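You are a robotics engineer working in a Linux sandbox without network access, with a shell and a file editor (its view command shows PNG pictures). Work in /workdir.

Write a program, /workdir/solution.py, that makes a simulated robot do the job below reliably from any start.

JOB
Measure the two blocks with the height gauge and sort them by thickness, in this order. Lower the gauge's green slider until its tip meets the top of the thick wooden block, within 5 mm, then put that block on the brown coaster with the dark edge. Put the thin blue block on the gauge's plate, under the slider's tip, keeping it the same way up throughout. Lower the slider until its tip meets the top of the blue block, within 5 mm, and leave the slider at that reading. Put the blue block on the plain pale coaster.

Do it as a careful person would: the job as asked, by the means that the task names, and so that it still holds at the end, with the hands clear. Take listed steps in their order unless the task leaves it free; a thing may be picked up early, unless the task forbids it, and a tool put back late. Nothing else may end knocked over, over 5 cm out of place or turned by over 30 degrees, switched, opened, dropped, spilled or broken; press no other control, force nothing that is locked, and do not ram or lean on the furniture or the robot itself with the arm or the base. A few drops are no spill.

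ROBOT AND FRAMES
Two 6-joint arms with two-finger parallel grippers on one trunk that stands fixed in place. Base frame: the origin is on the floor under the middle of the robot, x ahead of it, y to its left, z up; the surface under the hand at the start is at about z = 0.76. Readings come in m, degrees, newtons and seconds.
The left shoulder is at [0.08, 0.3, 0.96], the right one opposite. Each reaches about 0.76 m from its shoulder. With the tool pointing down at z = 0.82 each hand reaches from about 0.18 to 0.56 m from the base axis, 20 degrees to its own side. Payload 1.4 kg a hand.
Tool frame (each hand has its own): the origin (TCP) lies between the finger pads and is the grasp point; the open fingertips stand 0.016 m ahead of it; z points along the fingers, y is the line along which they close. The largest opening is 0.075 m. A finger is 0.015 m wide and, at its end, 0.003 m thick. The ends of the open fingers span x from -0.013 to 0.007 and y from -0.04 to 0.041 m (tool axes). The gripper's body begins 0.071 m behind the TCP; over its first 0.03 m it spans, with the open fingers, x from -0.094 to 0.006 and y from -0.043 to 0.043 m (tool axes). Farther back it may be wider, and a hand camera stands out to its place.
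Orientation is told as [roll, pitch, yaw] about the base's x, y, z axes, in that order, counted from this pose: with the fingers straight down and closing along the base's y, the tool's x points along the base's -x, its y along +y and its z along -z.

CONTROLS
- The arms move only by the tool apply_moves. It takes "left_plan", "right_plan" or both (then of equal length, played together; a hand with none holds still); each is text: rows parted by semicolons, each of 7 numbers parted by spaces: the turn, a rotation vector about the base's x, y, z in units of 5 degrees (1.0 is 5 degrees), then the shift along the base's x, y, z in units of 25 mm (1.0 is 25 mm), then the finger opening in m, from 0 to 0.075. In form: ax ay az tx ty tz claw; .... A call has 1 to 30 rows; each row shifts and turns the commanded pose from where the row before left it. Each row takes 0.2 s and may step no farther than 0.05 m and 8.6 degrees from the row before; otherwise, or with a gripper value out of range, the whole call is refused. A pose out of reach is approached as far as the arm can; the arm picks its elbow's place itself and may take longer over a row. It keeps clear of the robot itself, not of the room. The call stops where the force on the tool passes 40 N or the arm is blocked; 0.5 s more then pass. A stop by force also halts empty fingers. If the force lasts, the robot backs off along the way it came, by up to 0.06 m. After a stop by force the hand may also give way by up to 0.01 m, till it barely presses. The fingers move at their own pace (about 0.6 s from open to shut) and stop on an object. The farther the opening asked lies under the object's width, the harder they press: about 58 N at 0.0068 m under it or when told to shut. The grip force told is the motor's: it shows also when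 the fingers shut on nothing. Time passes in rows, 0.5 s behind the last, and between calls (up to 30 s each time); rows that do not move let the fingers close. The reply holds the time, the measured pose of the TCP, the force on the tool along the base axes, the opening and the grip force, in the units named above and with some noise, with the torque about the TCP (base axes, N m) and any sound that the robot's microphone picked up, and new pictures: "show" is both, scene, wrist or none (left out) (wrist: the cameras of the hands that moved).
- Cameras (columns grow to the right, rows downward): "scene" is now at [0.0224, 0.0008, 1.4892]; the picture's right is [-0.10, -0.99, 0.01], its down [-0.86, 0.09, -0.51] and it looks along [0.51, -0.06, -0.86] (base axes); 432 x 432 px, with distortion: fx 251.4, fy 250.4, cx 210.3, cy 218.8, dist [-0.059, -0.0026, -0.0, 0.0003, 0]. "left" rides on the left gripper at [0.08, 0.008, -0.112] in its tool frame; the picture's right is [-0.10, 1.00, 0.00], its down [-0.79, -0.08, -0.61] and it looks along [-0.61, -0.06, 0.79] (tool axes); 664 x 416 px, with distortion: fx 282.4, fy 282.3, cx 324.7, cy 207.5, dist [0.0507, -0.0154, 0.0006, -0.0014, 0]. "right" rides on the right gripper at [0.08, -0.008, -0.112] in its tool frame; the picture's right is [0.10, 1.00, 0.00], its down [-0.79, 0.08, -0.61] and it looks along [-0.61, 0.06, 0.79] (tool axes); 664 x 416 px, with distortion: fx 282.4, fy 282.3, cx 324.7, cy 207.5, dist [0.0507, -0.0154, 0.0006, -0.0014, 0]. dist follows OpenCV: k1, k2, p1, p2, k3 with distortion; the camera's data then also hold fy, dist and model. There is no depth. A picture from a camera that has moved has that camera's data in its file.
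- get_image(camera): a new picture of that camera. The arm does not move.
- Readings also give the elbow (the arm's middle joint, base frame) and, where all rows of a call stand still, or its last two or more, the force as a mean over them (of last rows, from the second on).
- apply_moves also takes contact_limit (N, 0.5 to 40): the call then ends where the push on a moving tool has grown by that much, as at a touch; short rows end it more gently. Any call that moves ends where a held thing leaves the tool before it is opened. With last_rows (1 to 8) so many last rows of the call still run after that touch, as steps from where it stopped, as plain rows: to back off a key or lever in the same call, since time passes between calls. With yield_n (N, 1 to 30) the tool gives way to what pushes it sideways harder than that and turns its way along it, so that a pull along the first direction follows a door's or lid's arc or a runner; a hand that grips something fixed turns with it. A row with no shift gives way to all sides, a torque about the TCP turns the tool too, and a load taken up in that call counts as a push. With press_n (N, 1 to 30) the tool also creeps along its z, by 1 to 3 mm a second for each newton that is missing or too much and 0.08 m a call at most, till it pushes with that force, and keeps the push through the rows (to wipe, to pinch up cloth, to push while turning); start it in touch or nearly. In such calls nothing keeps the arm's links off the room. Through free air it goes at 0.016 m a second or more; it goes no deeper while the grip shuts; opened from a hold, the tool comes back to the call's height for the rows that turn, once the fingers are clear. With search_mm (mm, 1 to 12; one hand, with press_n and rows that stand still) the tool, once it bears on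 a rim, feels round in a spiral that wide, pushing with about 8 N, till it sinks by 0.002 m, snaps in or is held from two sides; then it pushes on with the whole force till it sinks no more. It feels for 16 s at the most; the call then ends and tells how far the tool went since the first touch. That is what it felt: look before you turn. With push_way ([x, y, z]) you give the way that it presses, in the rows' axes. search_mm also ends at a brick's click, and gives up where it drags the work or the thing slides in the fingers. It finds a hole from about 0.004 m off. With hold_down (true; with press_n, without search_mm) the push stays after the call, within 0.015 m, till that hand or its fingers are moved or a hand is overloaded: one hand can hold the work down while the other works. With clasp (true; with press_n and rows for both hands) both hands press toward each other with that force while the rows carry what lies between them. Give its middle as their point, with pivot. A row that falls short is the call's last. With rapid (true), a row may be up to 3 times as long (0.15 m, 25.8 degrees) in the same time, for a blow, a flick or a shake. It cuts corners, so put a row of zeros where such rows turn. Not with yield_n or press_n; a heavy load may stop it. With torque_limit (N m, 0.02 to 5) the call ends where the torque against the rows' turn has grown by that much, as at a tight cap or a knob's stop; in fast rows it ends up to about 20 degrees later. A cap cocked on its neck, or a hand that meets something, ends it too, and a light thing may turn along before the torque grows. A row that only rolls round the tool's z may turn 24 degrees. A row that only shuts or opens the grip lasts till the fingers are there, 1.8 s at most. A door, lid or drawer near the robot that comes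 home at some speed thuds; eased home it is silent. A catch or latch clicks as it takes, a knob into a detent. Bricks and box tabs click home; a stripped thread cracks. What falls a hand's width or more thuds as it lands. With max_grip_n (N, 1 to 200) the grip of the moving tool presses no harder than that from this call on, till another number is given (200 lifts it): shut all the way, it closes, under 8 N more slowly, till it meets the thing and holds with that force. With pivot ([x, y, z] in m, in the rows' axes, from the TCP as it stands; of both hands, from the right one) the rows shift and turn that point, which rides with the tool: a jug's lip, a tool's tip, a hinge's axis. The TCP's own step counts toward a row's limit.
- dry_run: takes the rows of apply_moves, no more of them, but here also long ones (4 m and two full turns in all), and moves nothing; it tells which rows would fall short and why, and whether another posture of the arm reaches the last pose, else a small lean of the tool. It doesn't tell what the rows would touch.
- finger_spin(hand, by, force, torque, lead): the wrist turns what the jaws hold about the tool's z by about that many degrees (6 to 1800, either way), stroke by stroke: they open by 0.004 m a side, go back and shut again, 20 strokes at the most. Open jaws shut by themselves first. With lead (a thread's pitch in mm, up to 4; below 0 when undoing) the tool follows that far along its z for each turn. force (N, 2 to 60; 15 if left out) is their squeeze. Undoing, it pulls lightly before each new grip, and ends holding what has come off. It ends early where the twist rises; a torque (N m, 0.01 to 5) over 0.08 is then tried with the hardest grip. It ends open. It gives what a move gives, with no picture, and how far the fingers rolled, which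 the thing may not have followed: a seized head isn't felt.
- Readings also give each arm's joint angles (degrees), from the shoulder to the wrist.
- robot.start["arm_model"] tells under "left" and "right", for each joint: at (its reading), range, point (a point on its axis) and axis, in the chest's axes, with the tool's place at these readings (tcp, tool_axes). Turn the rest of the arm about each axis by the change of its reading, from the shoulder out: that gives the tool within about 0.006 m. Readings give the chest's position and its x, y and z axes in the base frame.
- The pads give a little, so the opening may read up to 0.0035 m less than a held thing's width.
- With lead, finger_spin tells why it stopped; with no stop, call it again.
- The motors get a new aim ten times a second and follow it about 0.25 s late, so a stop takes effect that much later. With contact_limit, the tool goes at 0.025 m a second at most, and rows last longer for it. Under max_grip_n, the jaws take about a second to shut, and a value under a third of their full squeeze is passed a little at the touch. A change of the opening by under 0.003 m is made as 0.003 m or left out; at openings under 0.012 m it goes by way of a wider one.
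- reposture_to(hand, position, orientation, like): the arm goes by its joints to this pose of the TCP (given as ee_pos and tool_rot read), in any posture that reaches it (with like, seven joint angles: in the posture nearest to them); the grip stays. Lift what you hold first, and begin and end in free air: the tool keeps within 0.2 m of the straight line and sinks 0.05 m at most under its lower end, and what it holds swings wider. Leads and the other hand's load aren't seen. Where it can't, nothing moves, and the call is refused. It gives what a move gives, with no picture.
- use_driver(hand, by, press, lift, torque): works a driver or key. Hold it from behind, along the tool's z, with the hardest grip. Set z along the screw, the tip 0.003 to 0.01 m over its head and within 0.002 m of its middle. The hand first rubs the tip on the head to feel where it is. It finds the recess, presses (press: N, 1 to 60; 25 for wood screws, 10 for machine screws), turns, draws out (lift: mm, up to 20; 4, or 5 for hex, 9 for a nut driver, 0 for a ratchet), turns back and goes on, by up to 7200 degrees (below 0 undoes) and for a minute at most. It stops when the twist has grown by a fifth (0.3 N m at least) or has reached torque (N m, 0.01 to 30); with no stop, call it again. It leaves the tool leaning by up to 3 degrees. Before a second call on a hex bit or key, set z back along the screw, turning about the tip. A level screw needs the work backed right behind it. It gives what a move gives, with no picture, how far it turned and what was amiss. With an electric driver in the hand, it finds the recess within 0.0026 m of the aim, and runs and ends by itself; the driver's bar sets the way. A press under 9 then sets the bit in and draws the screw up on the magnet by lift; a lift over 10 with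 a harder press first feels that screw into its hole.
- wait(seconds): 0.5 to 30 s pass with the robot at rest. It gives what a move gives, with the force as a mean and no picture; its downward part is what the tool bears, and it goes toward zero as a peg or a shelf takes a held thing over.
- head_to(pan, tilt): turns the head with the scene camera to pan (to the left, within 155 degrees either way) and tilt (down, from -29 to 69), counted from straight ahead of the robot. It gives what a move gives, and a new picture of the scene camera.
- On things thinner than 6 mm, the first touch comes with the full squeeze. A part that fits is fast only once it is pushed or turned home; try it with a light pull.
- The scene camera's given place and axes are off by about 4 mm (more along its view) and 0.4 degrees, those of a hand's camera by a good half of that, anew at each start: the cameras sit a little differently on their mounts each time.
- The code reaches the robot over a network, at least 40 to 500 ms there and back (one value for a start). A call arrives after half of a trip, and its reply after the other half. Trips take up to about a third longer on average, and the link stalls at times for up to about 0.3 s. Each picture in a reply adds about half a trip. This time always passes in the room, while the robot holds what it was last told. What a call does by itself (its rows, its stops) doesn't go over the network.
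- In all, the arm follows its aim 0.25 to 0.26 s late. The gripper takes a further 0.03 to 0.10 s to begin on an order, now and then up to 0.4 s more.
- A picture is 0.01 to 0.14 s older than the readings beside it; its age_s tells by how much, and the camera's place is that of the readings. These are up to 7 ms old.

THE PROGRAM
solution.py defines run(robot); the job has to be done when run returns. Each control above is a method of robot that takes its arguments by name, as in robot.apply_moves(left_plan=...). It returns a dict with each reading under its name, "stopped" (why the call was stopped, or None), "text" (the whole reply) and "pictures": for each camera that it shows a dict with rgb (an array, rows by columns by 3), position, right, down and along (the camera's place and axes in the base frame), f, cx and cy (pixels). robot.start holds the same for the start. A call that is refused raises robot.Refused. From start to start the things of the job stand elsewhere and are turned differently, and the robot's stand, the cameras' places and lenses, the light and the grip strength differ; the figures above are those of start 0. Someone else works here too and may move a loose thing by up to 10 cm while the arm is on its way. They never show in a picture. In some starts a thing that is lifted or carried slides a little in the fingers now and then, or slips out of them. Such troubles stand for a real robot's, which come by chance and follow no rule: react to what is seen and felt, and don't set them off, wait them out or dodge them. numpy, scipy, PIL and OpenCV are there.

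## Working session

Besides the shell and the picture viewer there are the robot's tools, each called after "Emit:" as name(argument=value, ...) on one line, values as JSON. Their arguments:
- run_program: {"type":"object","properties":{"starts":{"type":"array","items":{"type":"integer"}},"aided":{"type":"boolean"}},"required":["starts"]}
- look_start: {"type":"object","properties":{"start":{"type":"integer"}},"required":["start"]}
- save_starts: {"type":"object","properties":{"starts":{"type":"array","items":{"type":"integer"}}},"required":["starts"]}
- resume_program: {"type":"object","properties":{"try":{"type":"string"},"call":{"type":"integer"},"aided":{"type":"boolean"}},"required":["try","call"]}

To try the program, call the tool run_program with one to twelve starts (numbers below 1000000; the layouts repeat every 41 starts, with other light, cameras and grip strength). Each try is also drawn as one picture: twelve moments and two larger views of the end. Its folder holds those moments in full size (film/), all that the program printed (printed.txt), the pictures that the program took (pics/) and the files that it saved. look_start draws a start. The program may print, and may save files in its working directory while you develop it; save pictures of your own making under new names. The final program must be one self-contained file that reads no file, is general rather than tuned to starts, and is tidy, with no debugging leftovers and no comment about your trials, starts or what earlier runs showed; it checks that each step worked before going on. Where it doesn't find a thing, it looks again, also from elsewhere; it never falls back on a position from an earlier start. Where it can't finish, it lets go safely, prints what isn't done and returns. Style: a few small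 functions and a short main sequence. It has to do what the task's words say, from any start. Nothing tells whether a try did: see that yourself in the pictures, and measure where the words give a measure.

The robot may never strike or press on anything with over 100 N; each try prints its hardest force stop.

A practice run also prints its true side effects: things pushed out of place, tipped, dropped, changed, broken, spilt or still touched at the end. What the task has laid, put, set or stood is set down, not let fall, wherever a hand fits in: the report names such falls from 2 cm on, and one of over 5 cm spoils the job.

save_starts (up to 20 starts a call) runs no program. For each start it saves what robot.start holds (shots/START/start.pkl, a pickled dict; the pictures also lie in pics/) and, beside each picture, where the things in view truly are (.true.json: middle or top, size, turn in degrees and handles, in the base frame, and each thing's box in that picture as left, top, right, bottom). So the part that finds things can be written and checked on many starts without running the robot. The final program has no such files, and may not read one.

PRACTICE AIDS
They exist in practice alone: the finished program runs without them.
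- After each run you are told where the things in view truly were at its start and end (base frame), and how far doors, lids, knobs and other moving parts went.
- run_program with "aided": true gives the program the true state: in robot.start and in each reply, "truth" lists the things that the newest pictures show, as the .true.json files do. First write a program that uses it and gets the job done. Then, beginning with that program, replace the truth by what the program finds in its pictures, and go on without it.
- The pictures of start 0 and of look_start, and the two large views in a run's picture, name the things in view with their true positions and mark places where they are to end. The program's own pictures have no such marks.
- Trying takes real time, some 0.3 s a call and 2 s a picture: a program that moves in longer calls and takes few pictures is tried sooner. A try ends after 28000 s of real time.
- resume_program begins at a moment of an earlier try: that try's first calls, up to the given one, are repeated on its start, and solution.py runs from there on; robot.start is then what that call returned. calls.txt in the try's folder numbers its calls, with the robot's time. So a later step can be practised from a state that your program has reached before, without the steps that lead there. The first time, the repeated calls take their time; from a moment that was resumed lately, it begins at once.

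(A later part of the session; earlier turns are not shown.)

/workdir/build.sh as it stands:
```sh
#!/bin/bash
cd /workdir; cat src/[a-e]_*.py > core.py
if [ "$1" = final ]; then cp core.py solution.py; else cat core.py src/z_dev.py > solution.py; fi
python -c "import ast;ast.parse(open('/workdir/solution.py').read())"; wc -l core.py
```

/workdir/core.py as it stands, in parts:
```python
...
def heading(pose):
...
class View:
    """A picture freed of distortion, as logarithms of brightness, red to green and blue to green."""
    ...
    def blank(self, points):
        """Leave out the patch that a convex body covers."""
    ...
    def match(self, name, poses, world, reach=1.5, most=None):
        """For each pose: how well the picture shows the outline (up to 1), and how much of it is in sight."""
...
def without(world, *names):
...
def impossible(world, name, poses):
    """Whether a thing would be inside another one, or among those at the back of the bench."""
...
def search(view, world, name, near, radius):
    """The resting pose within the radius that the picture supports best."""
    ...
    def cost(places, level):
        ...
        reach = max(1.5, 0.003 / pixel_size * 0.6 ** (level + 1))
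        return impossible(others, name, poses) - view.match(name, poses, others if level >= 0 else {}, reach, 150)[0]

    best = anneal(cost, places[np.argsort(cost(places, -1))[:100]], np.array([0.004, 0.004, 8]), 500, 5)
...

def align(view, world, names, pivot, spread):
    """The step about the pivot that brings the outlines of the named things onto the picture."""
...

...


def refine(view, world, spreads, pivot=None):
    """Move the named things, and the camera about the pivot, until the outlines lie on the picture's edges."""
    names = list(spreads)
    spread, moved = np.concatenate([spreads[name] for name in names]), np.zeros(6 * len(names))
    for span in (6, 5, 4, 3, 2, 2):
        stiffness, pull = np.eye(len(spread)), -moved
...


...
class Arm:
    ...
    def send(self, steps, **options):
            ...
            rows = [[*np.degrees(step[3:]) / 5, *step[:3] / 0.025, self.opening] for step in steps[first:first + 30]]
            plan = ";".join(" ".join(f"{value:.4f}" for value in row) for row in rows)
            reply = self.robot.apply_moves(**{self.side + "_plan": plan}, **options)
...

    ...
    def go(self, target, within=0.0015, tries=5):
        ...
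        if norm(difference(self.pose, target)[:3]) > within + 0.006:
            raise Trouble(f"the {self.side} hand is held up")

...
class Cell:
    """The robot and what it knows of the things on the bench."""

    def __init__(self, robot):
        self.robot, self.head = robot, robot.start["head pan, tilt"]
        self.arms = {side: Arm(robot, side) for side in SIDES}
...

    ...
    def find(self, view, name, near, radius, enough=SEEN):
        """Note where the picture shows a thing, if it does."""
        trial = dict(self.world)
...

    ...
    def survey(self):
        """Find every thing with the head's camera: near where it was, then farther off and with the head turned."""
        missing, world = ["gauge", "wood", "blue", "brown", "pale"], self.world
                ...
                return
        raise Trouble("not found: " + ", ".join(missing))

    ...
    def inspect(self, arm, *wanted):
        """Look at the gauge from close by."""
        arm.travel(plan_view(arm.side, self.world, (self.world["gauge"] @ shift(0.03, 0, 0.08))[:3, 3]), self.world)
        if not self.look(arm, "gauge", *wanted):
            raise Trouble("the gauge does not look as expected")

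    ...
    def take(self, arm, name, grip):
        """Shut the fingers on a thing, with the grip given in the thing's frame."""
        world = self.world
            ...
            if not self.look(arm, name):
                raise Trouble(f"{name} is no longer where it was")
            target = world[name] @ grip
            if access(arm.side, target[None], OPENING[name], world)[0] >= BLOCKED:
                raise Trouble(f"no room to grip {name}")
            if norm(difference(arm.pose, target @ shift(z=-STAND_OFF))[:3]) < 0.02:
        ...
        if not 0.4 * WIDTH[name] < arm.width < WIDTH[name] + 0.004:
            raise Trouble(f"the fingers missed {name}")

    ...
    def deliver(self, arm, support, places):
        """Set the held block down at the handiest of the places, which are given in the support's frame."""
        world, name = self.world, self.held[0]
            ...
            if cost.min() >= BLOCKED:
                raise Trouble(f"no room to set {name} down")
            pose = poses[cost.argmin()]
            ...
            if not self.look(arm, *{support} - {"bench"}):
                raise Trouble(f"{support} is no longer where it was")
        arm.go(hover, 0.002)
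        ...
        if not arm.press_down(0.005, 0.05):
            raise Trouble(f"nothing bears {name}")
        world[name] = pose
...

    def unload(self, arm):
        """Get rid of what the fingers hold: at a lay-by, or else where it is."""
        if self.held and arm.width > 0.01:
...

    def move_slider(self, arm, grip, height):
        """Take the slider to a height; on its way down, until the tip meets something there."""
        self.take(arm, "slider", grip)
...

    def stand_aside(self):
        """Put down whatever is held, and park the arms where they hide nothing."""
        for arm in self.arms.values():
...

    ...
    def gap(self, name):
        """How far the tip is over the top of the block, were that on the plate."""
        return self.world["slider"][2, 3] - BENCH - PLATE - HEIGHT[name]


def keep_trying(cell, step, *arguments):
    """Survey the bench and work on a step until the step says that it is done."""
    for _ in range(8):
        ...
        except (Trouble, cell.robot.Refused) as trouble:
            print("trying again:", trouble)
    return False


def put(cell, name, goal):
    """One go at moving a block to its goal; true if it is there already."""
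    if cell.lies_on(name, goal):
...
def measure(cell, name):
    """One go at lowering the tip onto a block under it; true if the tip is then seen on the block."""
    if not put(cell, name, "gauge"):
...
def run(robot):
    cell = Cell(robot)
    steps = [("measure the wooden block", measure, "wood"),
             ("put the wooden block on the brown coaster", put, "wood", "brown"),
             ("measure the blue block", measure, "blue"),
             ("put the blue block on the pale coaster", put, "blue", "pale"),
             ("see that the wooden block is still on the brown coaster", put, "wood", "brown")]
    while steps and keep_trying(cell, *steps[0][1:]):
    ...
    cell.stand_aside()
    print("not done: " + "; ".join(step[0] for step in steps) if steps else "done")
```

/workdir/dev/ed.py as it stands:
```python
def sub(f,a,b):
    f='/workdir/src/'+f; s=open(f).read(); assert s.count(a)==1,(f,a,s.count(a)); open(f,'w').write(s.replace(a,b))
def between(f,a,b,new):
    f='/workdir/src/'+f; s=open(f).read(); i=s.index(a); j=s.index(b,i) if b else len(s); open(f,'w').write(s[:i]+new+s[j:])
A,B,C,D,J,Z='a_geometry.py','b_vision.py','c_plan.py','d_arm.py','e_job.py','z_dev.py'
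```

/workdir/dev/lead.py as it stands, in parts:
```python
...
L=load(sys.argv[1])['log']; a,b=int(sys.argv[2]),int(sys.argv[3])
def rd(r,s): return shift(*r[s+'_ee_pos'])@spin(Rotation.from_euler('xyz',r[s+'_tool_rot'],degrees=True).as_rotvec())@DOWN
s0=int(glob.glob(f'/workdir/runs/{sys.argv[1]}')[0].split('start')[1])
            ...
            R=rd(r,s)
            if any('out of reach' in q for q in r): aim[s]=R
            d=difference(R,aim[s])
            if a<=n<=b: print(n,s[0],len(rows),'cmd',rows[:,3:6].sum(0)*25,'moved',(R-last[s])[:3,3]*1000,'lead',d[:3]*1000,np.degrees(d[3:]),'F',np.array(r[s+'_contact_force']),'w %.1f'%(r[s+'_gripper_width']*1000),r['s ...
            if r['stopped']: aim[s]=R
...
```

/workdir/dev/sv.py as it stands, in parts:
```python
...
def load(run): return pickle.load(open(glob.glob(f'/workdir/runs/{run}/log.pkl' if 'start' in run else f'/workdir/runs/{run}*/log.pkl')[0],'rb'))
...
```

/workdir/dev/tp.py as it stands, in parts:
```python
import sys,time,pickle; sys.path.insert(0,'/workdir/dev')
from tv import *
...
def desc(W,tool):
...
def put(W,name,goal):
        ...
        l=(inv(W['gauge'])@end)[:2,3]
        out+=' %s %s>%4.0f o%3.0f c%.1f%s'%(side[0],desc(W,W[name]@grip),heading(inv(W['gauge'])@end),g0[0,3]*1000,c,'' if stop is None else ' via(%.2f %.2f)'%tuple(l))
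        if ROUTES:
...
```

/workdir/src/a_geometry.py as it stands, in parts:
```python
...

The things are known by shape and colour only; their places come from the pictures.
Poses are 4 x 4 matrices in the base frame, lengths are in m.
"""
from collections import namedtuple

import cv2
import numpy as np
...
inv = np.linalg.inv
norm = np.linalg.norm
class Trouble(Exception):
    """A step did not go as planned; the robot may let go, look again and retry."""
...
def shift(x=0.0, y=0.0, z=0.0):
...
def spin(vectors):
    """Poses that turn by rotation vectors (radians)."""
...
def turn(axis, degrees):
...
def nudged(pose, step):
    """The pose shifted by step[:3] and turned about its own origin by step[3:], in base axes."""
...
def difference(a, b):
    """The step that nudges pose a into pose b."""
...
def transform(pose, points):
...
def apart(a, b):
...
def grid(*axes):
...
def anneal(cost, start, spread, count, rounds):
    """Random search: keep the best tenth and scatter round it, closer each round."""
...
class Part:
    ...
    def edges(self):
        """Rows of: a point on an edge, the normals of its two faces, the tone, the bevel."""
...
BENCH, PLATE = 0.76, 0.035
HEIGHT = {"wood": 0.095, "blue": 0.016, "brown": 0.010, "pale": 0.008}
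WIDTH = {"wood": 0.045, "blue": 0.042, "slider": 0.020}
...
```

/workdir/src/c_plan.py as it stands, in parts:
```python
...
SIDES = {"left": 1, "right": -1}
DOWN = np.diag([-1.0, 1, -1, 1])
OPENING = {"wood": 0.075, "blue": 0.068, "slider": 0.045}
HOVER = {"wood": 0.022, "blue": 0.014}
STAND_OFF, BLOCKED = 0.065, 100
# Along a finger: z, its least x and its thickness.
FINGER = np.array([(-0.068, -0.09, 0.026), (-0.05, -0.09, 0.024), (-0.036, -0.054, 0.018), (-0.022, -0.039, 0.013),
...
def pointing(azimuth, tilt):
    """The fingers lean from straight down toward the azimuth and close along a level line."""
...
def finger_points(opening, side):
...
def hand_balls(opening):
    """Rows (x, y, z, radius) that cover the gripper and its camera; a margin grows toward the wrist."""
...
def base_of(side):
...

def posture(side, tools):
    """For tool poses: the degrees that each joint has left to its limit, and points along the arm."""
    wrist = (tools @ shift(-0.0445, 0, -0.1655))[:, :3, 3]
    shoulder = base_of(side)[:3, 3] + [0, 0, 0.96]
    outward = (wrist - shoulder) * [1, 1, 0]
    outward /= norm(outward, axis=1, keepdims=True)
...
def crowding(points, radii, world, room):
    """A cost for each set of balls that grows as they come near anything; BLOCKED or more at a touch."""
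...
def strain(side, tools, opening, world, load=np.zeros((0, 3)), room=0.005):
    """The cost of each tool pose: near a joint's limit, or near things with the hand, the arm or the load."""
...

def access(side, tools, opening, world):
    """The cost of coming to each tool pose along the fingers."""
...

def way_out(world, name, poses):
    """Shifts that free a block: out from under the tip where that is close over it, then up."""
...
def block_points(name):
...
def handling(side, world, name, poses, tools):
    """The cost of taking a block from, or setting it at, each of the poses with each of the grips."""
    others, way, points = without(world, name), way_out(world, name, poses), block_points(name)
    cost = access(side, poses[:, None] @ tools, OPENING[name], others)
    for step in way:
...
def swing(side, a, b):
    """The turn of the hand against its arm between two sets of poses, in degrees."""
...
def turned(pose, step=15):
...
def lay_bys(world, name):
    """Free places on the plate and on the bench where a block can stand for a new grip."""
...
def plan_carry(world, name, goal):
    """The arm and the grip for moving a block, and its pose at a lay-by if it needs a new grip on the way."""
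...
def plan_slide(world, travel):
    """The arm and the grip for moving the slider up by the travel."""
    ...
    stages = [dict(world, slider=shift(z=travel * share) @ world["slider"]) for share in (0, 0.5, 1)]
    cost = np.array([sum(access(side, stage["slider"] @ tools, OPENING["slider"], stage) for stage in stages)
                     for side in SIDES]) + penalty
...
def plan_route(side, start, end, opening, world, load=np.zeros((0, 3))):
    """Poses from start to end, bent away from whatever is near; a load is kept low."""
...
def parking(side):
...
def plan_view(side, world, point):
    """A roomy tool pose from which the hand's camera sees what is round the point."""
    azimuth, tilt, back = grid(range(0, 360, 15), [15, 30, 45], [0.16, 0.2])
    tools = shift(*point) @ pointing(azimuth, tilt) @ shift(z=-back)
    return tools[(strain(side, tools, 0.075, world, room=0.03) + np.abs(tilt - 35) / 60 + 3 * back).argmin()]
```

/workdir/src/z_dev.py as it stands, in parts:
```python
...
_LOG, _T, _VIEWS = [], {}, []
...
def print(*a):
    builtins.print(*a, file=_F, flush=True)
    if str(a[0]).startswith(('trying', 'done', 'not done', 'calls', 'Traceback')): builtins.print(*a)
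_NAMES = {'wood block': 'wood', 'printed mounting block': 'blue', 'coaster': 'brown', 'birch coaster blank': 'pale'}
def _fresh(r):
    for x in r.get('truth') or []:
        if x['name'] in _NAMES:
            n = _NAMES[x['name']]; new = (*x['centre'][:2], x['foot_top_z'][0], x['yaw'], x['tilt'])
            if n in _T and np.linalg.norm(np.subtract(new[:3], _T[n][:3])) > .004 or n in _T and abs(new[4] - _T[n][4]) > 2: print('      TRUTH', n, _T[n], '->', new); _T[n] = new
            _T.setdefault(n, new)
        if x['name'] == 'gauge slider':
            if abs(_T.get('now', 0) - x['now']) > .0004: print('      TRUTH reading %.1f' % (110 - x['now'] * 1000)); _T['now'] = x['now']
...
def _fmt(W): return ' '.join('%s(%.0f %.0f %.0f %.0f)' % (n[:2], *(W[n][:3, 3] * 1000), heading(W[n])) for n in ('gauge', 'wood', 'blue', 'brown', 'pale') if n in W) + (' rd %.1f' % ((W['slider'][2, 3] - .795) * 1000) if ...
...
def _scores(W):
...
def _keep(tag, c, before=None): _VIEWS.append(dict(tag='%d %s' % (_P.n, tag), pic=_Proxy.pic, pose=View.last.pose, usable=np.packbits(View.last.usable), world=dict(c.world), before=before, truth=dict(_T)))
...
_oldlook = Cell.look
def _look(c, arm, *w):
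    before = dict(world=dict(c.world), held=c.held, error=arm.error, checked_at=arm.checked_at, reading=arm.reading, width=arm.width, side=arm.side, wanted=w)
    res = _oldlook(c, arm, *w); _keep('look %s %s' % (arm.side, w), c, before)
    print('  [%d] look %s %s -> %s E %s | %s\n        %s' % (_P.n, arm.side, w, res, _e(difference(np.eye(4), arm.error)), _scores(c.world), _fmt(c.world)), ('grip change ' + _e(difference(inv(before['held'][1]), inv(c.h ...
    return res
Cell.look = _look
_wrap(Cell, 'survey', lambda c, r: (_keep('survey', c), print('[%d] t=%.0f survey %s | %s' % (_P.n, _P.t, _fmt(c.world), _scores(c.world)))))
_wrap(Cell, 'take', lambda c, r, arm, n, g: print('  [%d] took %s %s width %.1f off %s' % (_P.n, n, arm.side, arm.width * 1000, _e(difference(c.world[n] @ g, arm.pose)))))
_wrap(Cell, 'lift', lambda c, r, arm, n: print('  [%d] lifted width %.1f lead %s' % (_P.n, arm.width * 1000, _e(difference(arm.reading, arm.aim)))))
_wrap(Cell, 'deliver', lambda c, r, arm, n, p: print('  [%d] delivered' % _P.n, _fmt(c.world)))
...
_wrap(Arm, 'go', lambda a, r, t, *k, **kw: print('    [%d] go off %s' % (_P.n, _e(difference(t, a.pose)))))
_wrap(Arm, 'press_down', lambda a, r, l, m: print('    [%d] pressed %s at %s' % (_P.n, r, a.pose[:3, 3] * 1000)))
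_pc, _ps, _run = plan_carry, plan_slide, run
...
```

```bash
cd /workdir && cp -r src /tmp/src_before && cat > src/d_arm.py <<'E'


# ---------------------------------------------------------------- moving

SLOW, BRISK = 0.007, 0.025
UP = np.eye(6)[2]
SCATTER = np.repeat([0.002, 0.008], 3)


def faults(side, tools):
    """How each tool pose moves with a usual error of the arm's stand, of its hand and of each of its joints."""
    beside, wrist, knuckle, _, elbow = np.moveaxis(posture(side, tools)[1], 1, 0)
    shoulder, up = (np.tile(vector, (len(tools), 1)) for vector in (shoulder_of(side), UP[:3]))
    across = np.cross(up, wrist - shoulder) / norm((wrist - shoulder)[:, :2], axis=1, keepdims=True)
    points = np.stack([shoulder, shoulder, elbow, knuckle, wrist, wrist], 2)
    axes = np.stack([up, across, across, across, (beside - wrist) / 0.05, tools[:, :3, 2]], 2)
    axes *= np.radians([1, 1, 1, 1.5, 1.5, 1.5])
    slopes = np.zeros((len(tools), 6, 12))
    slopes[:, :3, :3], slopes[:, :3, 3:6] = 0.009 * np.eye(3), 0.003 * tools[:, :3, :3]
    slopes[:, :3, 6:], slopes[:, 3:, 6:] = np.cross(axes, tools[:, :3, 3:] - points, axis=1), axes
    return slopes


class Arm:
    """One arm. Its true pose differs from the reading by an error that is learnt from the hand's camera."""

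    def __init__(self, robot, side):
        self.robot, self.side, self.opening = robot, side, 0.075
        self.certainty, self.evidence, self.rest = np.eye(12), np.zeros(12), np.zeros(6)
        self.note(robot.start)

    def note(self, reply):
        angles = Rotation.from_euler("xyz", reply[self.side + "_tool_rot"], degrees=True)
        self.reading = shift(*reply[self.side + "_ee_pos"]) @ spin(angles.as_rotvec()) @ DOWN
        self.width = reply[self.side + "_gripper_width"]

    def errors(self, tools):
        return faults(self.side, tools) @ np.linalg.solve(self.certainty, self.evidence) + self.rest

    @property
    def pose(self):
        return nudged(self.reading, self.errors(self.reading[None])[0])

    def doubt(self):
        slopes = faults(self.side, self.reading[None])[0]
        return np.sqrt(np.diag(slopes @ inv(self.certainty) @ slopes.T) + 3 * SCATTER ** 2)

    def learn(self, pose, weight):
        """Take this for the true pose, and with the given weight draw conclusions for other postures."""
        slopes, error = faults(self.side, self.reading[None])[0] / SCATTER[:, None], difference(self.reading, pose)
        self.certainty += weight * slopes.T @ slopes
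        self.evidence += weight * slopes.T @ (error / SCATTER)
        self.rest += error - self.errors(self.reading[None])[0]

    def send(self, steps, **options):
        for first in range(0, len(steps), 30):
            rows = [[*np.degrees(step[3:]) / 5, *step[:3] / 0.025, self.opening] for step in steps[first:first + 30]]
            plan = ";".join(" ".join(f"{value:.4f}" for value in row) for row in rows)
            reply = self.robot.apply_moves(**{self.side + "_plan": plan}, **options)
            self.note(reply)
            if reply["stopped"] or "out of reach" in reply["text"]:
                raise Trouble(reply["stopped"] or f"the {self.side} hand cannot reach there")
        return reply

    def shift_by(self, step, pace=SLOW):
        count = int(max(norm(step[:3]) / pace, norm(step[3:]) / 0.06)) + 1
        self.send(np.tile(step / count, (count, 1)))

    def travel(self, target, world, load=np.zeros((0, 3))):
        """Go to a pose round whatever is in the way, gently if there is a load."""
        poses = plan_route(self.side, self.pose, target, self.width, world, load)
        poses = nudged(poses, -self.errors(poses))
        steps, pace = difference(poses[:-1], poses[1:]), 2 * SLOW if len(load) else BRISK
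        rows = np.cumsum(np.maximum(norm(steps[:, :3], axis=1) / pace, norm(steps[:, 3:], axis=1) / 0.07))
        poses = poses[[0, *np.flatnonzero(np.diff(rows.astype(int))) + 1, -1]]
        self.send(difference(poses[:-1], poses[1:]))

    def go(self, target, within, lead=0.025):
        """Move straight to a pose. The soft arm falls short, so correct it, but by no more than the lead in all."""
        step, added = difference(self.pose, target), np.zeros(6)
        for _ in range(6):
            if norm(step[:3]) < within and norm(step[3:]) < 8 * within:
                return
            self.shift_by(step)
            step = difference(self.pose, target)
            if norm((added + step)[:3]) > lead:
                self.shift_by(-added)
                break
            added += step
        if norm(step[:3]) > within + 0.006:
            raise Trouble(f"the {self.side} hand is held up")

    def press_down(self, most, ease):
        """Go straight down until the hand no longer follows, then ease off; says whether it met anything."""
        start, sunk, still = self.pose, 0.0, -3
        while still < 3 and sunk < most:
            self.shift_by(difference(self.pose, shift(z=-sunk - 0.005) @ start), 0.004)
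            before, sunk = sunk, start[2, 3] - self.pose[2, 3]
            still = still + 1 if sunk - before < 0.002 else 0
        self.shift_by(ease * UP)
        return sunk < most

    def set_fingers(self, opening):
        self.opening = opening
        self.send(np.zeros((1, 6)))

    def back_off(self, distance):
        self.shift_by(difference(self.pose, self.pose @ shift(z=-distance)))

    def view(self):
        view = View(self.send(np.zeros((1, 6)), show="wrist")["pictures"][self.side])
        body = np.transpose(grid([-0.094, 0.006], [-0.06, 0.06], [-0.062, -0.085]))
        for points in (body, finger_points(self.width, -1), finger_points(self.width, 1)):
            view.blank(transform(self.reading, points))
        view.pose = self.pose @ inv(self.reading) @ view.pose
        return view
E
cat > /tmp/e1.py <<'E'
import sys; sys.path.insert(0,'/workdir/dev')
from ed import *
# vision
between(B,'def align(','def refine(','''def align(view, world, names, pivot, ways):
    """The step about the pivot, mixed from the given ways, that brings the named things onto the picture."""
    def cost(mixes, level):
        moves, reach = nudged(pivot, mixes @ ways) @ inv(pivot), max(7 * 0.6 ** level, 1.5)
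        matches = (view.match(name, moves @ world[name], {}, reach, 250) for name in names)
        return 0.01 * (mixes ** 2).sum(1) - sum(score * np.sqrt(share) for score, share in matches)

    return anneal(cost, np.zeros(len(ways)), np.ones(len(ways)), 600, 6) @ ways


''')
sub(B,'''def refine(view, world, spreads, pivot=None):
    """Move the named things, and the camera about the pivot, until the outlines lie on the picture's edges."""
    names = list(spreads)
    spread, moved = np.concatenate([spreads[name] for name in names]), np.zeros(6 * len(names))
''','''def refine(view, world, spreads, pivot=None, astray=np.zeros(6)):
    """Move the named things, and the camera about the pivot, until the outlines lie on the picture's edges.

    Each is held near where it is expected by its spread; the camera starts astray of there by the given step.
    """
    names = list(spreads)
    spread = np.concatenate([spreads[name] for name in names])
    moved = np.concatenate([astray / spreads[name] if name == "camera" else np.zeros(6) for name in names])
''')
sub(B,'''        return impossible(others, name, poses) - view.match(name, poses, others if level >= 0 else {}, reach, 150)[0]
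''','''        score = view.match(name, poses, others if level >= 0 else {}, reach, 150)[0]
        return impossible(others, name, poses) + 0.06 * apart(poses, near) / radius - score
''')
# planning
sub(C,'''HOVER = {"wood": 0.022, "blue": 0.014}
STAND_OFF, BLOCKED = 0.065, 100
''','''STAND_OFF = {"wood": 0.09, "blue": 0.065, "slider": 0.065}
HOVER = {"wood": 0.025, "blue": 0.015}
BLOCKED = 100
''')
sub(C,'''def posture(side, tools):''','''def shoulder_of(side):
    return base_of(side)[:3, 3] + [0, 0, 0.96]


def posture(side, tools):''')
sub(C,'''    wrist = (tools @ shift(-0.0445, 0, -0.1655))[:, :3, 3]
    shoulder = base_of(side)[:3, 3] + [0, 0, 0.96]
''','''    shoulder, wrist = shoulder_of(side), (tools @ shift(-0.0445, 0, -0.1655))[:, :3, 3]
''')
between(C,'def access(','def way_out(','''def access(side, tools, name, world):
    """The cost of coming to each tool pose along the fingers, which are open for the named thing."""
    cost = strain(side, tools, OPENING[name], world)
    for back in STAND_OFF[name] * np.array([0.2, 0.45, 0.7, 1]):
        free = cost < BLOCKED
        cost[free] = np.maximum(cost[free], strain(side, tools[free] @ shift(z=-back), OPENING[name], world))
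    return cost


def grips(name):
    """Tool poses in a block's frame for a grip from its -x end, and the cost of each for being less firm."""
    if name == "wood":
        tilt, ahead, depth = grid([-15, 0, 15, 30, 45, 60, 70], [-0.03, -0.02, -0.005, 0.02], [0.022, 0.036])
        tools, balls = shift(ahead, 0, HEIGHT[name] - depth) @ pointing(0, tilt), hand_balls(OPENING[name])
        fits = crowding(transform(tools, balls[:, :3]), balls[:, 3] * 2, {name: np.eye(4)}, 0.005) < BLOCKED
        return tools[fits], (0.3 * (ahead / 0.03) ** 2 + 0.4 * (depth < 0.03) + 0.3 * (tilt > 50))[fits]
    tilt, ahead = grid([-15, 0, 15, 30, 40, 48, 56, 63], [-0.013, -0.007, 0, 0.008])
    tips = transform(pointing(0, tilt), np.array([(x, 0, 0.016) for x in (-0.003, 0.008)]))
    return (shift(ahead - tips[:, :, 0].mean(1), 0, 0.004 - tips[:, :, 2].min(1)) @ pointing(0, tilt),
            0.3 * (ahead / 0.013) ** 2)


def slider_grips():
    """Tool poses in the slider's frame across its knob and, at a cost, across its steel arm."""
    about, lean, roll = grid(range(-30, 91, 15), range(-15, 76, 15), [0, 180])
    out = 0.044 + 0.008 * np.sin(np.radians(lean)) ** 2
    knob = shift(0.095, -out, 0.0255) @ turn("y", -about) @ pointing(90, lean) @ turn("z", roll)
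    tilt, roll, along = grid(range(0, 76, 15), [0, 180], [0.03, 0.05])
    steel = shift(along, 0, 0.025) @ pointing(0, tilt) @ turn("z", roll)
    return np.concatenate([knob, steel]), np.r_[0.6 * (lean / 75) ** 2, np.full(len(steel), 4)]


''')
sub(C,'cost = access(side, poses[:, None] @ tools, OPENING[name], others)','cost = access(side, poses[:, None] @ tools, name, others)')
sub(C,'access(side, stage["slider"] @ tools, OPENING["slider"], stage)','access(side, stage["slider"] @ tools, "slider", stage)')
sub(C,'pointing(azimuth, tilt) @ shift(z=-back)','pointing(azimuth, tilt) @ shift(0.025, 0, -back)')
E
python /tmp/e1.py
cat > src/e_job.py <<'E'


# ---------------------------------------------------------------- the job

SEEN, GLIMPSED = 0.42, 0.3
# Where a block belongs on each support.
SPOTS = {"gauge": shift(-0.002, 0, PLATE), "brown": shift(z=HEIGHT["brown"]), "pale": shift(z=HEIGHT["pale"])}
# How far to ease off after a touch; the wood's weight has the arm pulling up as it is.
EASE = {"wood": 0.0, "blue": 0.012, "slider": 0.012}
FIXED, UPRIGHT = np.zeros(6), 0.005 * UP
FLAT, FREE = np.array([0.004, 0.004, 0, 0, 0, 0.08]), np.repeat([0.002, 0.025], 3)


class Cell:
    """The robot and what it knows of the things on the bench."""

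    def __init__(self, robot):
        self.robot, self.head = robot, robot.start["head pan, tilt"]
        self.arms = {side: Arm(robot, side) for side in SIDES}
        self.world = {"robot": np.eye(4)}
        self.held = self.grip = None
        view = View(robot.start["pictures"]["scene"])
        if self.find_gauge(view):
            self.find(view, "wood", self.world["gauge"], 0.13)

    # Looking

    def find(self, view, name, near, radius, enough=SEEN):
        """Note where the picture shows a thing, if it does."""
        trial = dict(self.world)
        trial[name] = search(view, self.world, name, near, radius)
        refine(view, trial, {name: FLAT})
        score = view.match(name, trial[name][None], trial)[0][0]
        if score > enough:
            self.world[name] = trial[name]
        return score > enough

    def find_slider(self, view, leeway):
        """Note the slider's height where the picture shows it farther than the leeway from what is known."""
        world = self.world
        sliders = world["gauge"] @ shift(z=np.arange(PLATE, PLATE + 0.112, 0.001))
        scores = view.match("slider", sliders, without(world, "slider"))[0]
        seen = sliders[scores.argmax()]
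        if "slider" not in world or scores.max() > SEEN and abs(seen - world["slider"])[2, 3] > leeway:
            world["slider"] = seen

    def find_gauge(self, view):
        world = self.world
        if not self.find(view, "gauge", world.get("gauge", shift(0.4, 0, BENCH)), 0.7):
            return False
        if "slider" in world:
            world["slider"] = world["gauge"] @ shift(z=world["slider"][2, 3] - BENCH)
        world["bench"] = world["gauge"]
        self.find_slider(view, 0.01)
        return True

    def survey(self):
        """Find every thing with the head's camera: near where it was, then farther off and with the head turned."""
        missing, world = ["gauge", "wood", "blue", "brown", "pale"], self.world
        near = {"wood", *world}
        for pan, tilt in (0, 0), (0, 0), (-25, 0), (25, -10), (-50, -10), (50, -15):
            view = View(self.robot.head_to(pan=self.head[0] + pan, tilt=self.head[1] + tilt)["pictures"]["scene"])
            if "gauge" in missing and not self.find_gauge(view):
                continue
            missing = [name for name in missing if name != "gauge" and
                       not self.find(view, name, world.get(name, world["gauge"]), 0.13 if name in near else 0.6)]
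            near = ()
            if not missing:
                return
        raise Trouble("not found: " + ", ".join(missing))

    def look(self, arm, *wanted):
        """Correct the arm's pose and the places of the things from its camera; says whether the wanted ones show."""
        view, world, spread = arm.view(), self.world, arm.doubt() * (1.5 if self.held == "wood" else 1)
        mount, names = inv(view.pose) @ arm.pose, list(without(world, "robot", "bench", self.held))
        step = -align(view, world, names, arm.pose, np.diag(spread))
        tool = nudged(arm.pose, step)
        view.pose = tool @ inv(mount)
        if self.held:
            self.find_load(view, tool)
        for name in set(wanted) - {"gauge"}:
            self.find_slider(view, 0.003) if name == "slider" else self.find(view, name, world[name], 0.04, GLIMPSED)
        spreads = {name: FLAT * (1 if name in wanted else 0.4) for name in names}
        refine(view, world, dict(spreads, camera=spread, gauge=FIXED, slider=UPRIGHT), tool, step)
        matches = {name: np.ravel(view.match(name, world[name][None], world)) for name in names}
        clearness = sum(score * share for score, share in matches.values() if score > GLIMPSED)
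        arm.learn(view.pose @ mount, min(clearness, 1) ** 2 * (self.held != "wood"))
        if self.held:
            world[self.held] = arm.pose @ inv(self.grip)
        return all(score > GLIMPSED or self.held and share < 0.3 for score, share in map(matches.get, wanted))

    def find_load(self, view, tool):
        """See how the block lies in the fingers now: it may have slid or turned between the pads."""
        world, name, (x, y, z) = self.world, self.held, tool[:3, :3].T
        world[name] = tool @ inv(self.grip)
        ways = np.array([(*0.008 * x, 0, 0, 0), (*0.008 * z, 0, 0, 0), (0, 0, 0, *0.1 * y), (*0.002 * y, 0, 0, 0)])
        world[name] = nudged(tool, align(view, world, [name], tool, ways)) @ inv(self.grip)
        refine(view, world, {name: FREE})
        self.grip = inv(world[name]) @ tool

    def inspect(self, arm, *wanted):
        """Look at the gauge from close by."""
        middle = (self.world["gauge"] + self.world["slider"]) / 2 @ [0.02, 0, PLATE / 2, 1]
        arm.travel(plan_view(arm.side, self.world, middle[:3]), self.world)
        if not self.look(arm, "gauge", "slider", *wanted):
            raise Trouble("the gauge does not look as expected")

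    # Handling

    def take(self, arm, name, grip):
        """Shut the fingers on a thing, with the grip given in the thing's frame."""
        world, back = self.world, shift(z=-STAND_OFF[name])
        arm.set_fingers(OPENING[name])
        for _ in range(3):
            arm.travel(world[name] @ grip @ back, world)
            if not self.look(arm, name):
                raise Trouble(f"{name} is no longer where it was")
            target = world[name] @ grip
            if norm(difference(arm.pose, target @ back)[:3]) < 0.02:
                break
        if access(arm.side, target[None], name, world)[0] >= BLOCKED:
            raise Trouble(f"no room to grip {name}")
        arm.go(target @ shift(z=0.02) @ back, 0.003)
        arm.go(target @ shift(z=-0.008), 0.003)
        arm.go(target, 0.0015, 0.01)
        arm.set_fingers(0)
        if not 0.4 * WIDTH[name] < arm.width < WIDTH[name] + 0.004:
            raise Trouble(f"the fingers missed {name}")

    def let_go(self, arm, name):
        self.held = None
        arm.set_fingers(OPENING[name])
        arm.back_off(STAND_OFF[name])

    def lift(self, arm, name):
        """Free the gripped block and raise it, farther if it is seen to have slid down."""
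        start, floor = arm.pose, self.world[name][2, 3]
        self.held, self.grip = name, inv(self.world[name]) @ start
        for step in way_out(self.world, name, self.world[name]):
            arm.go(step @ start, 0.005, 0.07)
        self.look(arm)
        lowest = transform(self.world[name], block_points(name))[:, 2].min()
        arm.go(shift(z=max(floor + HOVER[name] - lowest, 0)) @ arm.pose, 0.008, 0.07)

    def deliver(self, arm, support, places):
        """Set the held block down at the handiest of the places, which are given in the support's frame."""
        world, name = self.world, self.held
        for attempt in range(4):
            grip, poses = self.grip, world[support] @ places
            world[name] = arm.pose @ inv(grip)
            turns = swing(arm.side, world[name][None], poses)[0]
            cost = handling(arm.side, world, name, poses, grip[None])[:, 0] + BLOCKED * (turns > 135)
            cost += turns / 20 + 100 * apart(poses, world[name]) if attempt else (turns / 150) ** 2
            if cost.min() >= BLOCKED:
                raise Trouble(f"no room to set {name} down")
            pose = poses[cost.argmin()]
            *inward, hover = [step @ pose @ grip for step in way_out(world, name, pose)]
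            if attempt and apart(arm.pose, hover) < 0.02:
                break
            arm.travel(hover, without(world, name), transform(inv(grip), block_points(name)))
            arm.go(hover, 0.006, 0.04)
            if not self.look(arm, *{support} - {"bench"}):
                raise Trouble(f"{support} is no longer where it was")
        arm.go(hover, 0.003, 0.04)
        for target in inward:
            arm.go(target, 0.004, 0.07)
        if not arm.press_down(0.055, EASE[name]):
            raise Trouble(f"nothing bears {name}")
        world[name] = pose
        self.let_go(arm, name)

    def unload(self, arm):
        """Get rid of what the fingers hold: at a lay-by, or else where it is."""
        if self.held and arm.width > 0.01:
            try:
                places = np.concatenate([turned(pose) for pose in lay_bys(self.world, self.held)])
                return self.deliver(arm, "bench", inv(self.world["bench"]) @ places)
            except Trouble:
                arm.press_down(0.1, 0)
        self.let_go(arm, self.held or "blue")

    def move_slider(self, arm, grip, height):
        """Take the slider to a height; on its way down, until the tip meets something there."""
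        self.take(arm, "slider", grip)
        travel, start = height - self.world["slider"][2, 3], arm.pose
        if travel > 0:
            arm.go(shift(z=travel) @ start, 0.006, 0.05)
        else:
            arm.shift_by(travel * UP, 0.005)
            arm.press_down(0.035, EASE["slider"])
        self.world["slider"] = shift(z=arm.pose[2, 3] - start[2, 3]) @ self.world["slider"]
        self.let_go(arm, "slider")

    def stand_aside(self):
        """Put down whatever is held, and park the arms where they hide nothing."""
        for arm in self.arms.values():
            if arm.opening == 0:
                self.unload(arm)
            if apart(arm.pose, base_of(arm.side)) < 0.2 and not arm.evidence.any():
                arm.send([np.array([0.045, 0, 0.015, 0, 0, 0])])
            if apart(arm.pose, parking(arm.side)) > 0.04:
                try:
                    arm.travel(parking(arm.side), self.world)
                except Trouble:
                    arm.back_off(0.03)
                    raise

    # Judging

    def spot(self, goal):
        return self.world[goal] @ SPOTS[goal]

    def lies_on(self, name, goal, within=0.013):
        return apart(self.world[name], self.spot(goal)) < within

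    def gap(self, name):
        """How far the tip is over the top of the block, were that on the plate."""
        return self.world["slider"][2, 3] - BENCH - PLATE - HEIGHT[name]


def keep_trying(cell, step, *arguments):
    """Survey the bench and work on a step until the step says that it is done."""
    for _ in range(8):
        try:
            cell.stand_aside()
            cell.survey()
            if step(cell, *arguments):
                return True
        except (Trouble, cell.robot.Refused) as trouble:
            print("trying again:", trouble)
    return False


def put(cell, name, goal):
    """One go at moving a block to its goal; true if it is there already."""
    if cell.lies_on(name, goal):
        return True
    if goal == "gauge" and cell.gap(name) < 0.006:
        height = BENCH + PLATE + 0.104
        side, grip, _ = plan_slide(cell.world, height - cell.world["slider"][2, 3])
        cell.inspect(cell.arms[side])
        cell.move_slider(cell.arms[side], grip, height)
        return False
    side, grip, lay_by, _ = plan_carry(cell.world, name, cell.spot(goal))
    arm = cell.arms[side]
    if not arm.evidence.any():
        cell.inspect(arm)
    cell.take(arm, name, grip)
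    cell.lift(arm, name)
    if lay_by is None:
        cell.deliver(arm, goal, turned(SPOTS[goal]))
    else:
        cell.deliver(arm, "bench", inv(cell.world["bench"]) @ lay_by[None])
    return False


def measure(cell, name):
    """One go at lowering the tip onto a block under it; true if the tip is then seen on the block."""
    if not put(cell, name, "gauge"):
        return False
    side, grip, _ = plan_slide(cell.world, -cell.gap(name))
    arm = cell.arms[side]
    cell.inspect(arm, name)
    if cell.lies_on(name, "gauge", 0.018):
        cell.move_slider(arm, grip, BENCH + PLATE + HEIGHT[name])
        cell.inspect(arm, name)
    return cell.lies_on(name, "gauge", 0.018) and abs(cell.gap(name)) < 0.003


def run(robot):
    cell = Cell(robot)
    steps = [("measure the wooden block", measure, "wood"),
             ("put the wooden block on the brown coaster", put, "wood", "brown"),
             ("measure the blue block", measure, "blue"),
             ("put the blue block on the pale coaster", put, "blue", "pale"),
             ("see that the wooden block is still on the brown coaster", put, "wood", "brown")]
    while steps and keep_trying(cell, *steps[0][1:]):
        steps.pop(0)
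    with suppress(Trouble, robot.Refused):
        cell.stand_aside()
    print("not done: " + "; ".join(step[0] for step in steps) if steps else "done")
E
cat > /tmp/e2.py <<'E'
import sys; sys.path.insert(0,'/workdir/dev')
from ed import *
sub(A,'from collections import namedtuple\n','from collections import namedtuple\nfrom contextlib import suppress\n')
between(Z,'def _look(c, arm, *w):','Cell.look = _look','''def _look(c, arm, *w):
    before = dict(world=dict(c.world), held=c.held, grip=c.grip, pose=arm.pose, doubt=arm.doubt(), reading=arm.reading, width=arm.width, side=arm.side, wanted=w)
    res = _oldlook(c, arm, *w); _keep('look %s %s' % (arm.side, w), c, before)
    print('  [%d] look %s %s -> %s corr %s | %s\\n        %s' % (_P.n, arm.side, w, bool(res), _e(difference(before['pose'], arm.pose)), _scores(c.world), _fmt(c.world)), ('grip change ' + _e(difference(before['grip'], c.grip))) if c.held else '')
    return res
''')
sub(Z,"print('  [%d] lifted width %.1f lead %s' % (_P.n, arm.width * 1000, _e(difference(arm.reading, arm.aim))))","print('  [%d] lifted width %.1f' % (_P.n, arm.width * 1000))")
sub(Z,"lambda a, r, l, m: print","lambda a, r, *k: print")
sub(Z,"""    for x in r.get('truth') or []:
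""","""    for x in r.get('truth') or []:
        if x['name'] in _NAMES and _NAMES[x['name']] in _T and 'stopped' in r:
            n = _NAMES[x['name']]; d = np.linalg.norm(np.subtract(x['centre'][:2], _T[n][:2]))
            far = min(np.linalg.norm(np.subtract(r[s + '_ee_pos'], x['centre'])) if r[s + '_gripper_width'] < .05 else 1 for s in SIDES if s + '_ee_pos' in r)
            if d > .012 and far > .07: print('MOVED', n, 'by %.0f mm at call' % (d * 1000), _P.n)
""")
sub(Z,"('trying', 'done',","('MOVED', 'trying', 'done',")
E
python /tmp/e2.py && ./build.sh && python dev/tp.py r 0 3 5 8 9 17 14 2>&1 | cut -c1-330
```

```text
987 core.py
Traceback (most recent call last):
  File "/workdir/dev/tp.py", line 47, in <module>
    o+=slide(W,'wood'); o+=' |W'+put(W,'wood',W['brown']@shift(z=.01)@turn('z',heading(W['gauge']))); o+=' |B'+put(W,'blue',W['gauge']@shift(-.002,0,PLATE)); o+=' |'+slide(W,'blue'); o+=' |P'+put(W,'blue',W['pale']@shift(z=.008)@turn('z',heading(W['gauge'])))
       ~~~~~^^^^^^^^^^
  File "/workdir/dev/tp.py", line 27, in slide
    if ROUTES: plan_route(side,parking(side),W['slider']@g@shift(z=-STAND_OFF),.045,W)
                                                                   ^^^^^^^^^^
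TypeError: bad operand type for unary -: 'dict'
```

```bash
cd /workdir && python - <<'E'
s=open('dev/tp.py').read()
s=s.replace("W['slider']@g@shift(z=-STAND_OFF)","W['slider']@g@shift(z=-STAND_OFF['slider'])").replace("shift(z=-STAND_OFF),","shift(z=-STAND_OFF[name]),")
s=s.replace("o%3.0f c%.1f%s'%(side[0],desc(W,W[name]@grip),heading(inv(W['gauge'])@end),g0[0,3]*1000,","o%3.0f,%2.0f c%.1f%s'%(side[0],desc(W,W[name]@grip),heading(inv(W['gauge'])@end),g0[0,3]*1000,g0[2,3]*1000,")
open('dev/tp.py','w').write(s)
E
python dev/tp.py r 0 3 5 8 9 17 14 2>&1 | cut -c1-330; python - <<'E'
exec(open('/workdir/core.py').read())
t,c=grips('wood'); print([(int(round(np.degrees(np.arccos(-x[2,2])))),int(x[0,3]*1000),int(x[2,3]*1000)) for x in t])
E
```

```text
 0 r z[ 0.5  0.7 -0.5] c0.3 |W r tilt 45 az  90>  90 o-30,59 c0.9 rise 2 |B l tilt 56 az  -8>   0 o-19,20 c2.6 rise 5 | l z[ 0.7  0.  -0.7] c0.6 |P l tilt 56 az  -0> -90 o-25,20 c4.6 rise 0 7s
 3 r z[ 0.5  0.7 -0.5] c0.3 |W r tilt 45 az  90>  75 o-30,59 c0.9 rise 6 |B l tilt 56 az  -7>   0 o-19,20 c2.3 rise 0 | l z[ 0.9  0.  -0.5] c0.8 |P l tilt 48 az   0> -30 o-10,21 c3.4 rise 1 5s
 5 r z[ 0.5  0.7 -0.5] c0.3 |W r tilt 45 az  90>  75 o-30,59 c0.9 rise 2 |B l tilt 56 az  30>  30 o-19,20 c2.5 rise 3 | l z[ 0.9  0.  -0.5] c0.6 |P r tilt 40 az  30> -30 o -8,21 c3.9 rise 0 6s
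 8 l z[ 0.5  0.3 -0.8] c0.4 |W l tilt 15 az -90>-120 o 20,73 c2.1 rise 0 |B l tilt 15 az -91> -90 o 15,20 c3.0 rise 3 | l z[ 0.5  0.  -0.9] c0.5 |P l tilt 30 az  -0> -45 o -6,22 c3.5 rise 0 6s
 9 r z[ 0.4  0.9 -0.4] c0.4 |W r tilt 70 az  90>  90 o-30,59 c1.0 rise 1 |B l tilt 56 az -18>   0 o-19,20 c2.4 rise 7 | l z[ 1.   0.  -0.3] c1.8 |P l tilt 56 az  -0> -30 o-12,20 c3.6 rise 0 5s
17 r z[ 0.4  0.9 -0.4] c0.4 |W r tilt 70 az  90>  75 o-30,59 c1.1 rise 2 |B l tilt 56 az   7>  30 o-19,20 c2.4 rise 1 | r z[ 0.5  0.7 -0.5] c0.8 |P l tilt 56 az  30> -15 o-12,20 c3.6 rise 0 5s
14 l z[ 0.7  0.  -0.7] c0.3 |W r tilt 70 az  90>  45 o-30,59 c2.0 rise 2 |B l tilt 56 az  12>   0 o-19,20 c2.4 rise 0 | l z[ 0.7  0.  -0.7] c0.4 |P l tilt 56 az  -0> -45 o-12,20 c3.6 rise 0 6s
[(15, -30, 73), (15, -20, 73), (15, -5, 73), (15, 20, 73), (0, -30, 73), (0, -30, 59), (0, -20, 73), (0, -20, 59), (0, -5, 73), (0, -5, 59), (0, 20, 73), (0, 20, 59), (15, -30, 73), (15, -30, 59), (15, -20, 73), (15, -20, 59), (15, -5, 73), (15, -5, 59), (15, 20, 73), (15, 20, 59), (30, -30, 73), (30, -30, 59), (30, -20, 73), (30, -20, 59), (30, -5, 73), (30, -5, 59), (30, 20, 73), (30, 20, 59), (45, -30, 73), (45, -30, 59), (45, -20, 73), (45, -20, 59), (45, -5, 73), (45, -5, 59), (45, 20, 73), (45, 20, 59), (60, -30, 73), (60, -20, 73), (60, -5, 73), (60, 20, 73), (70, -30, 73), (70, -30, 59)]
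```

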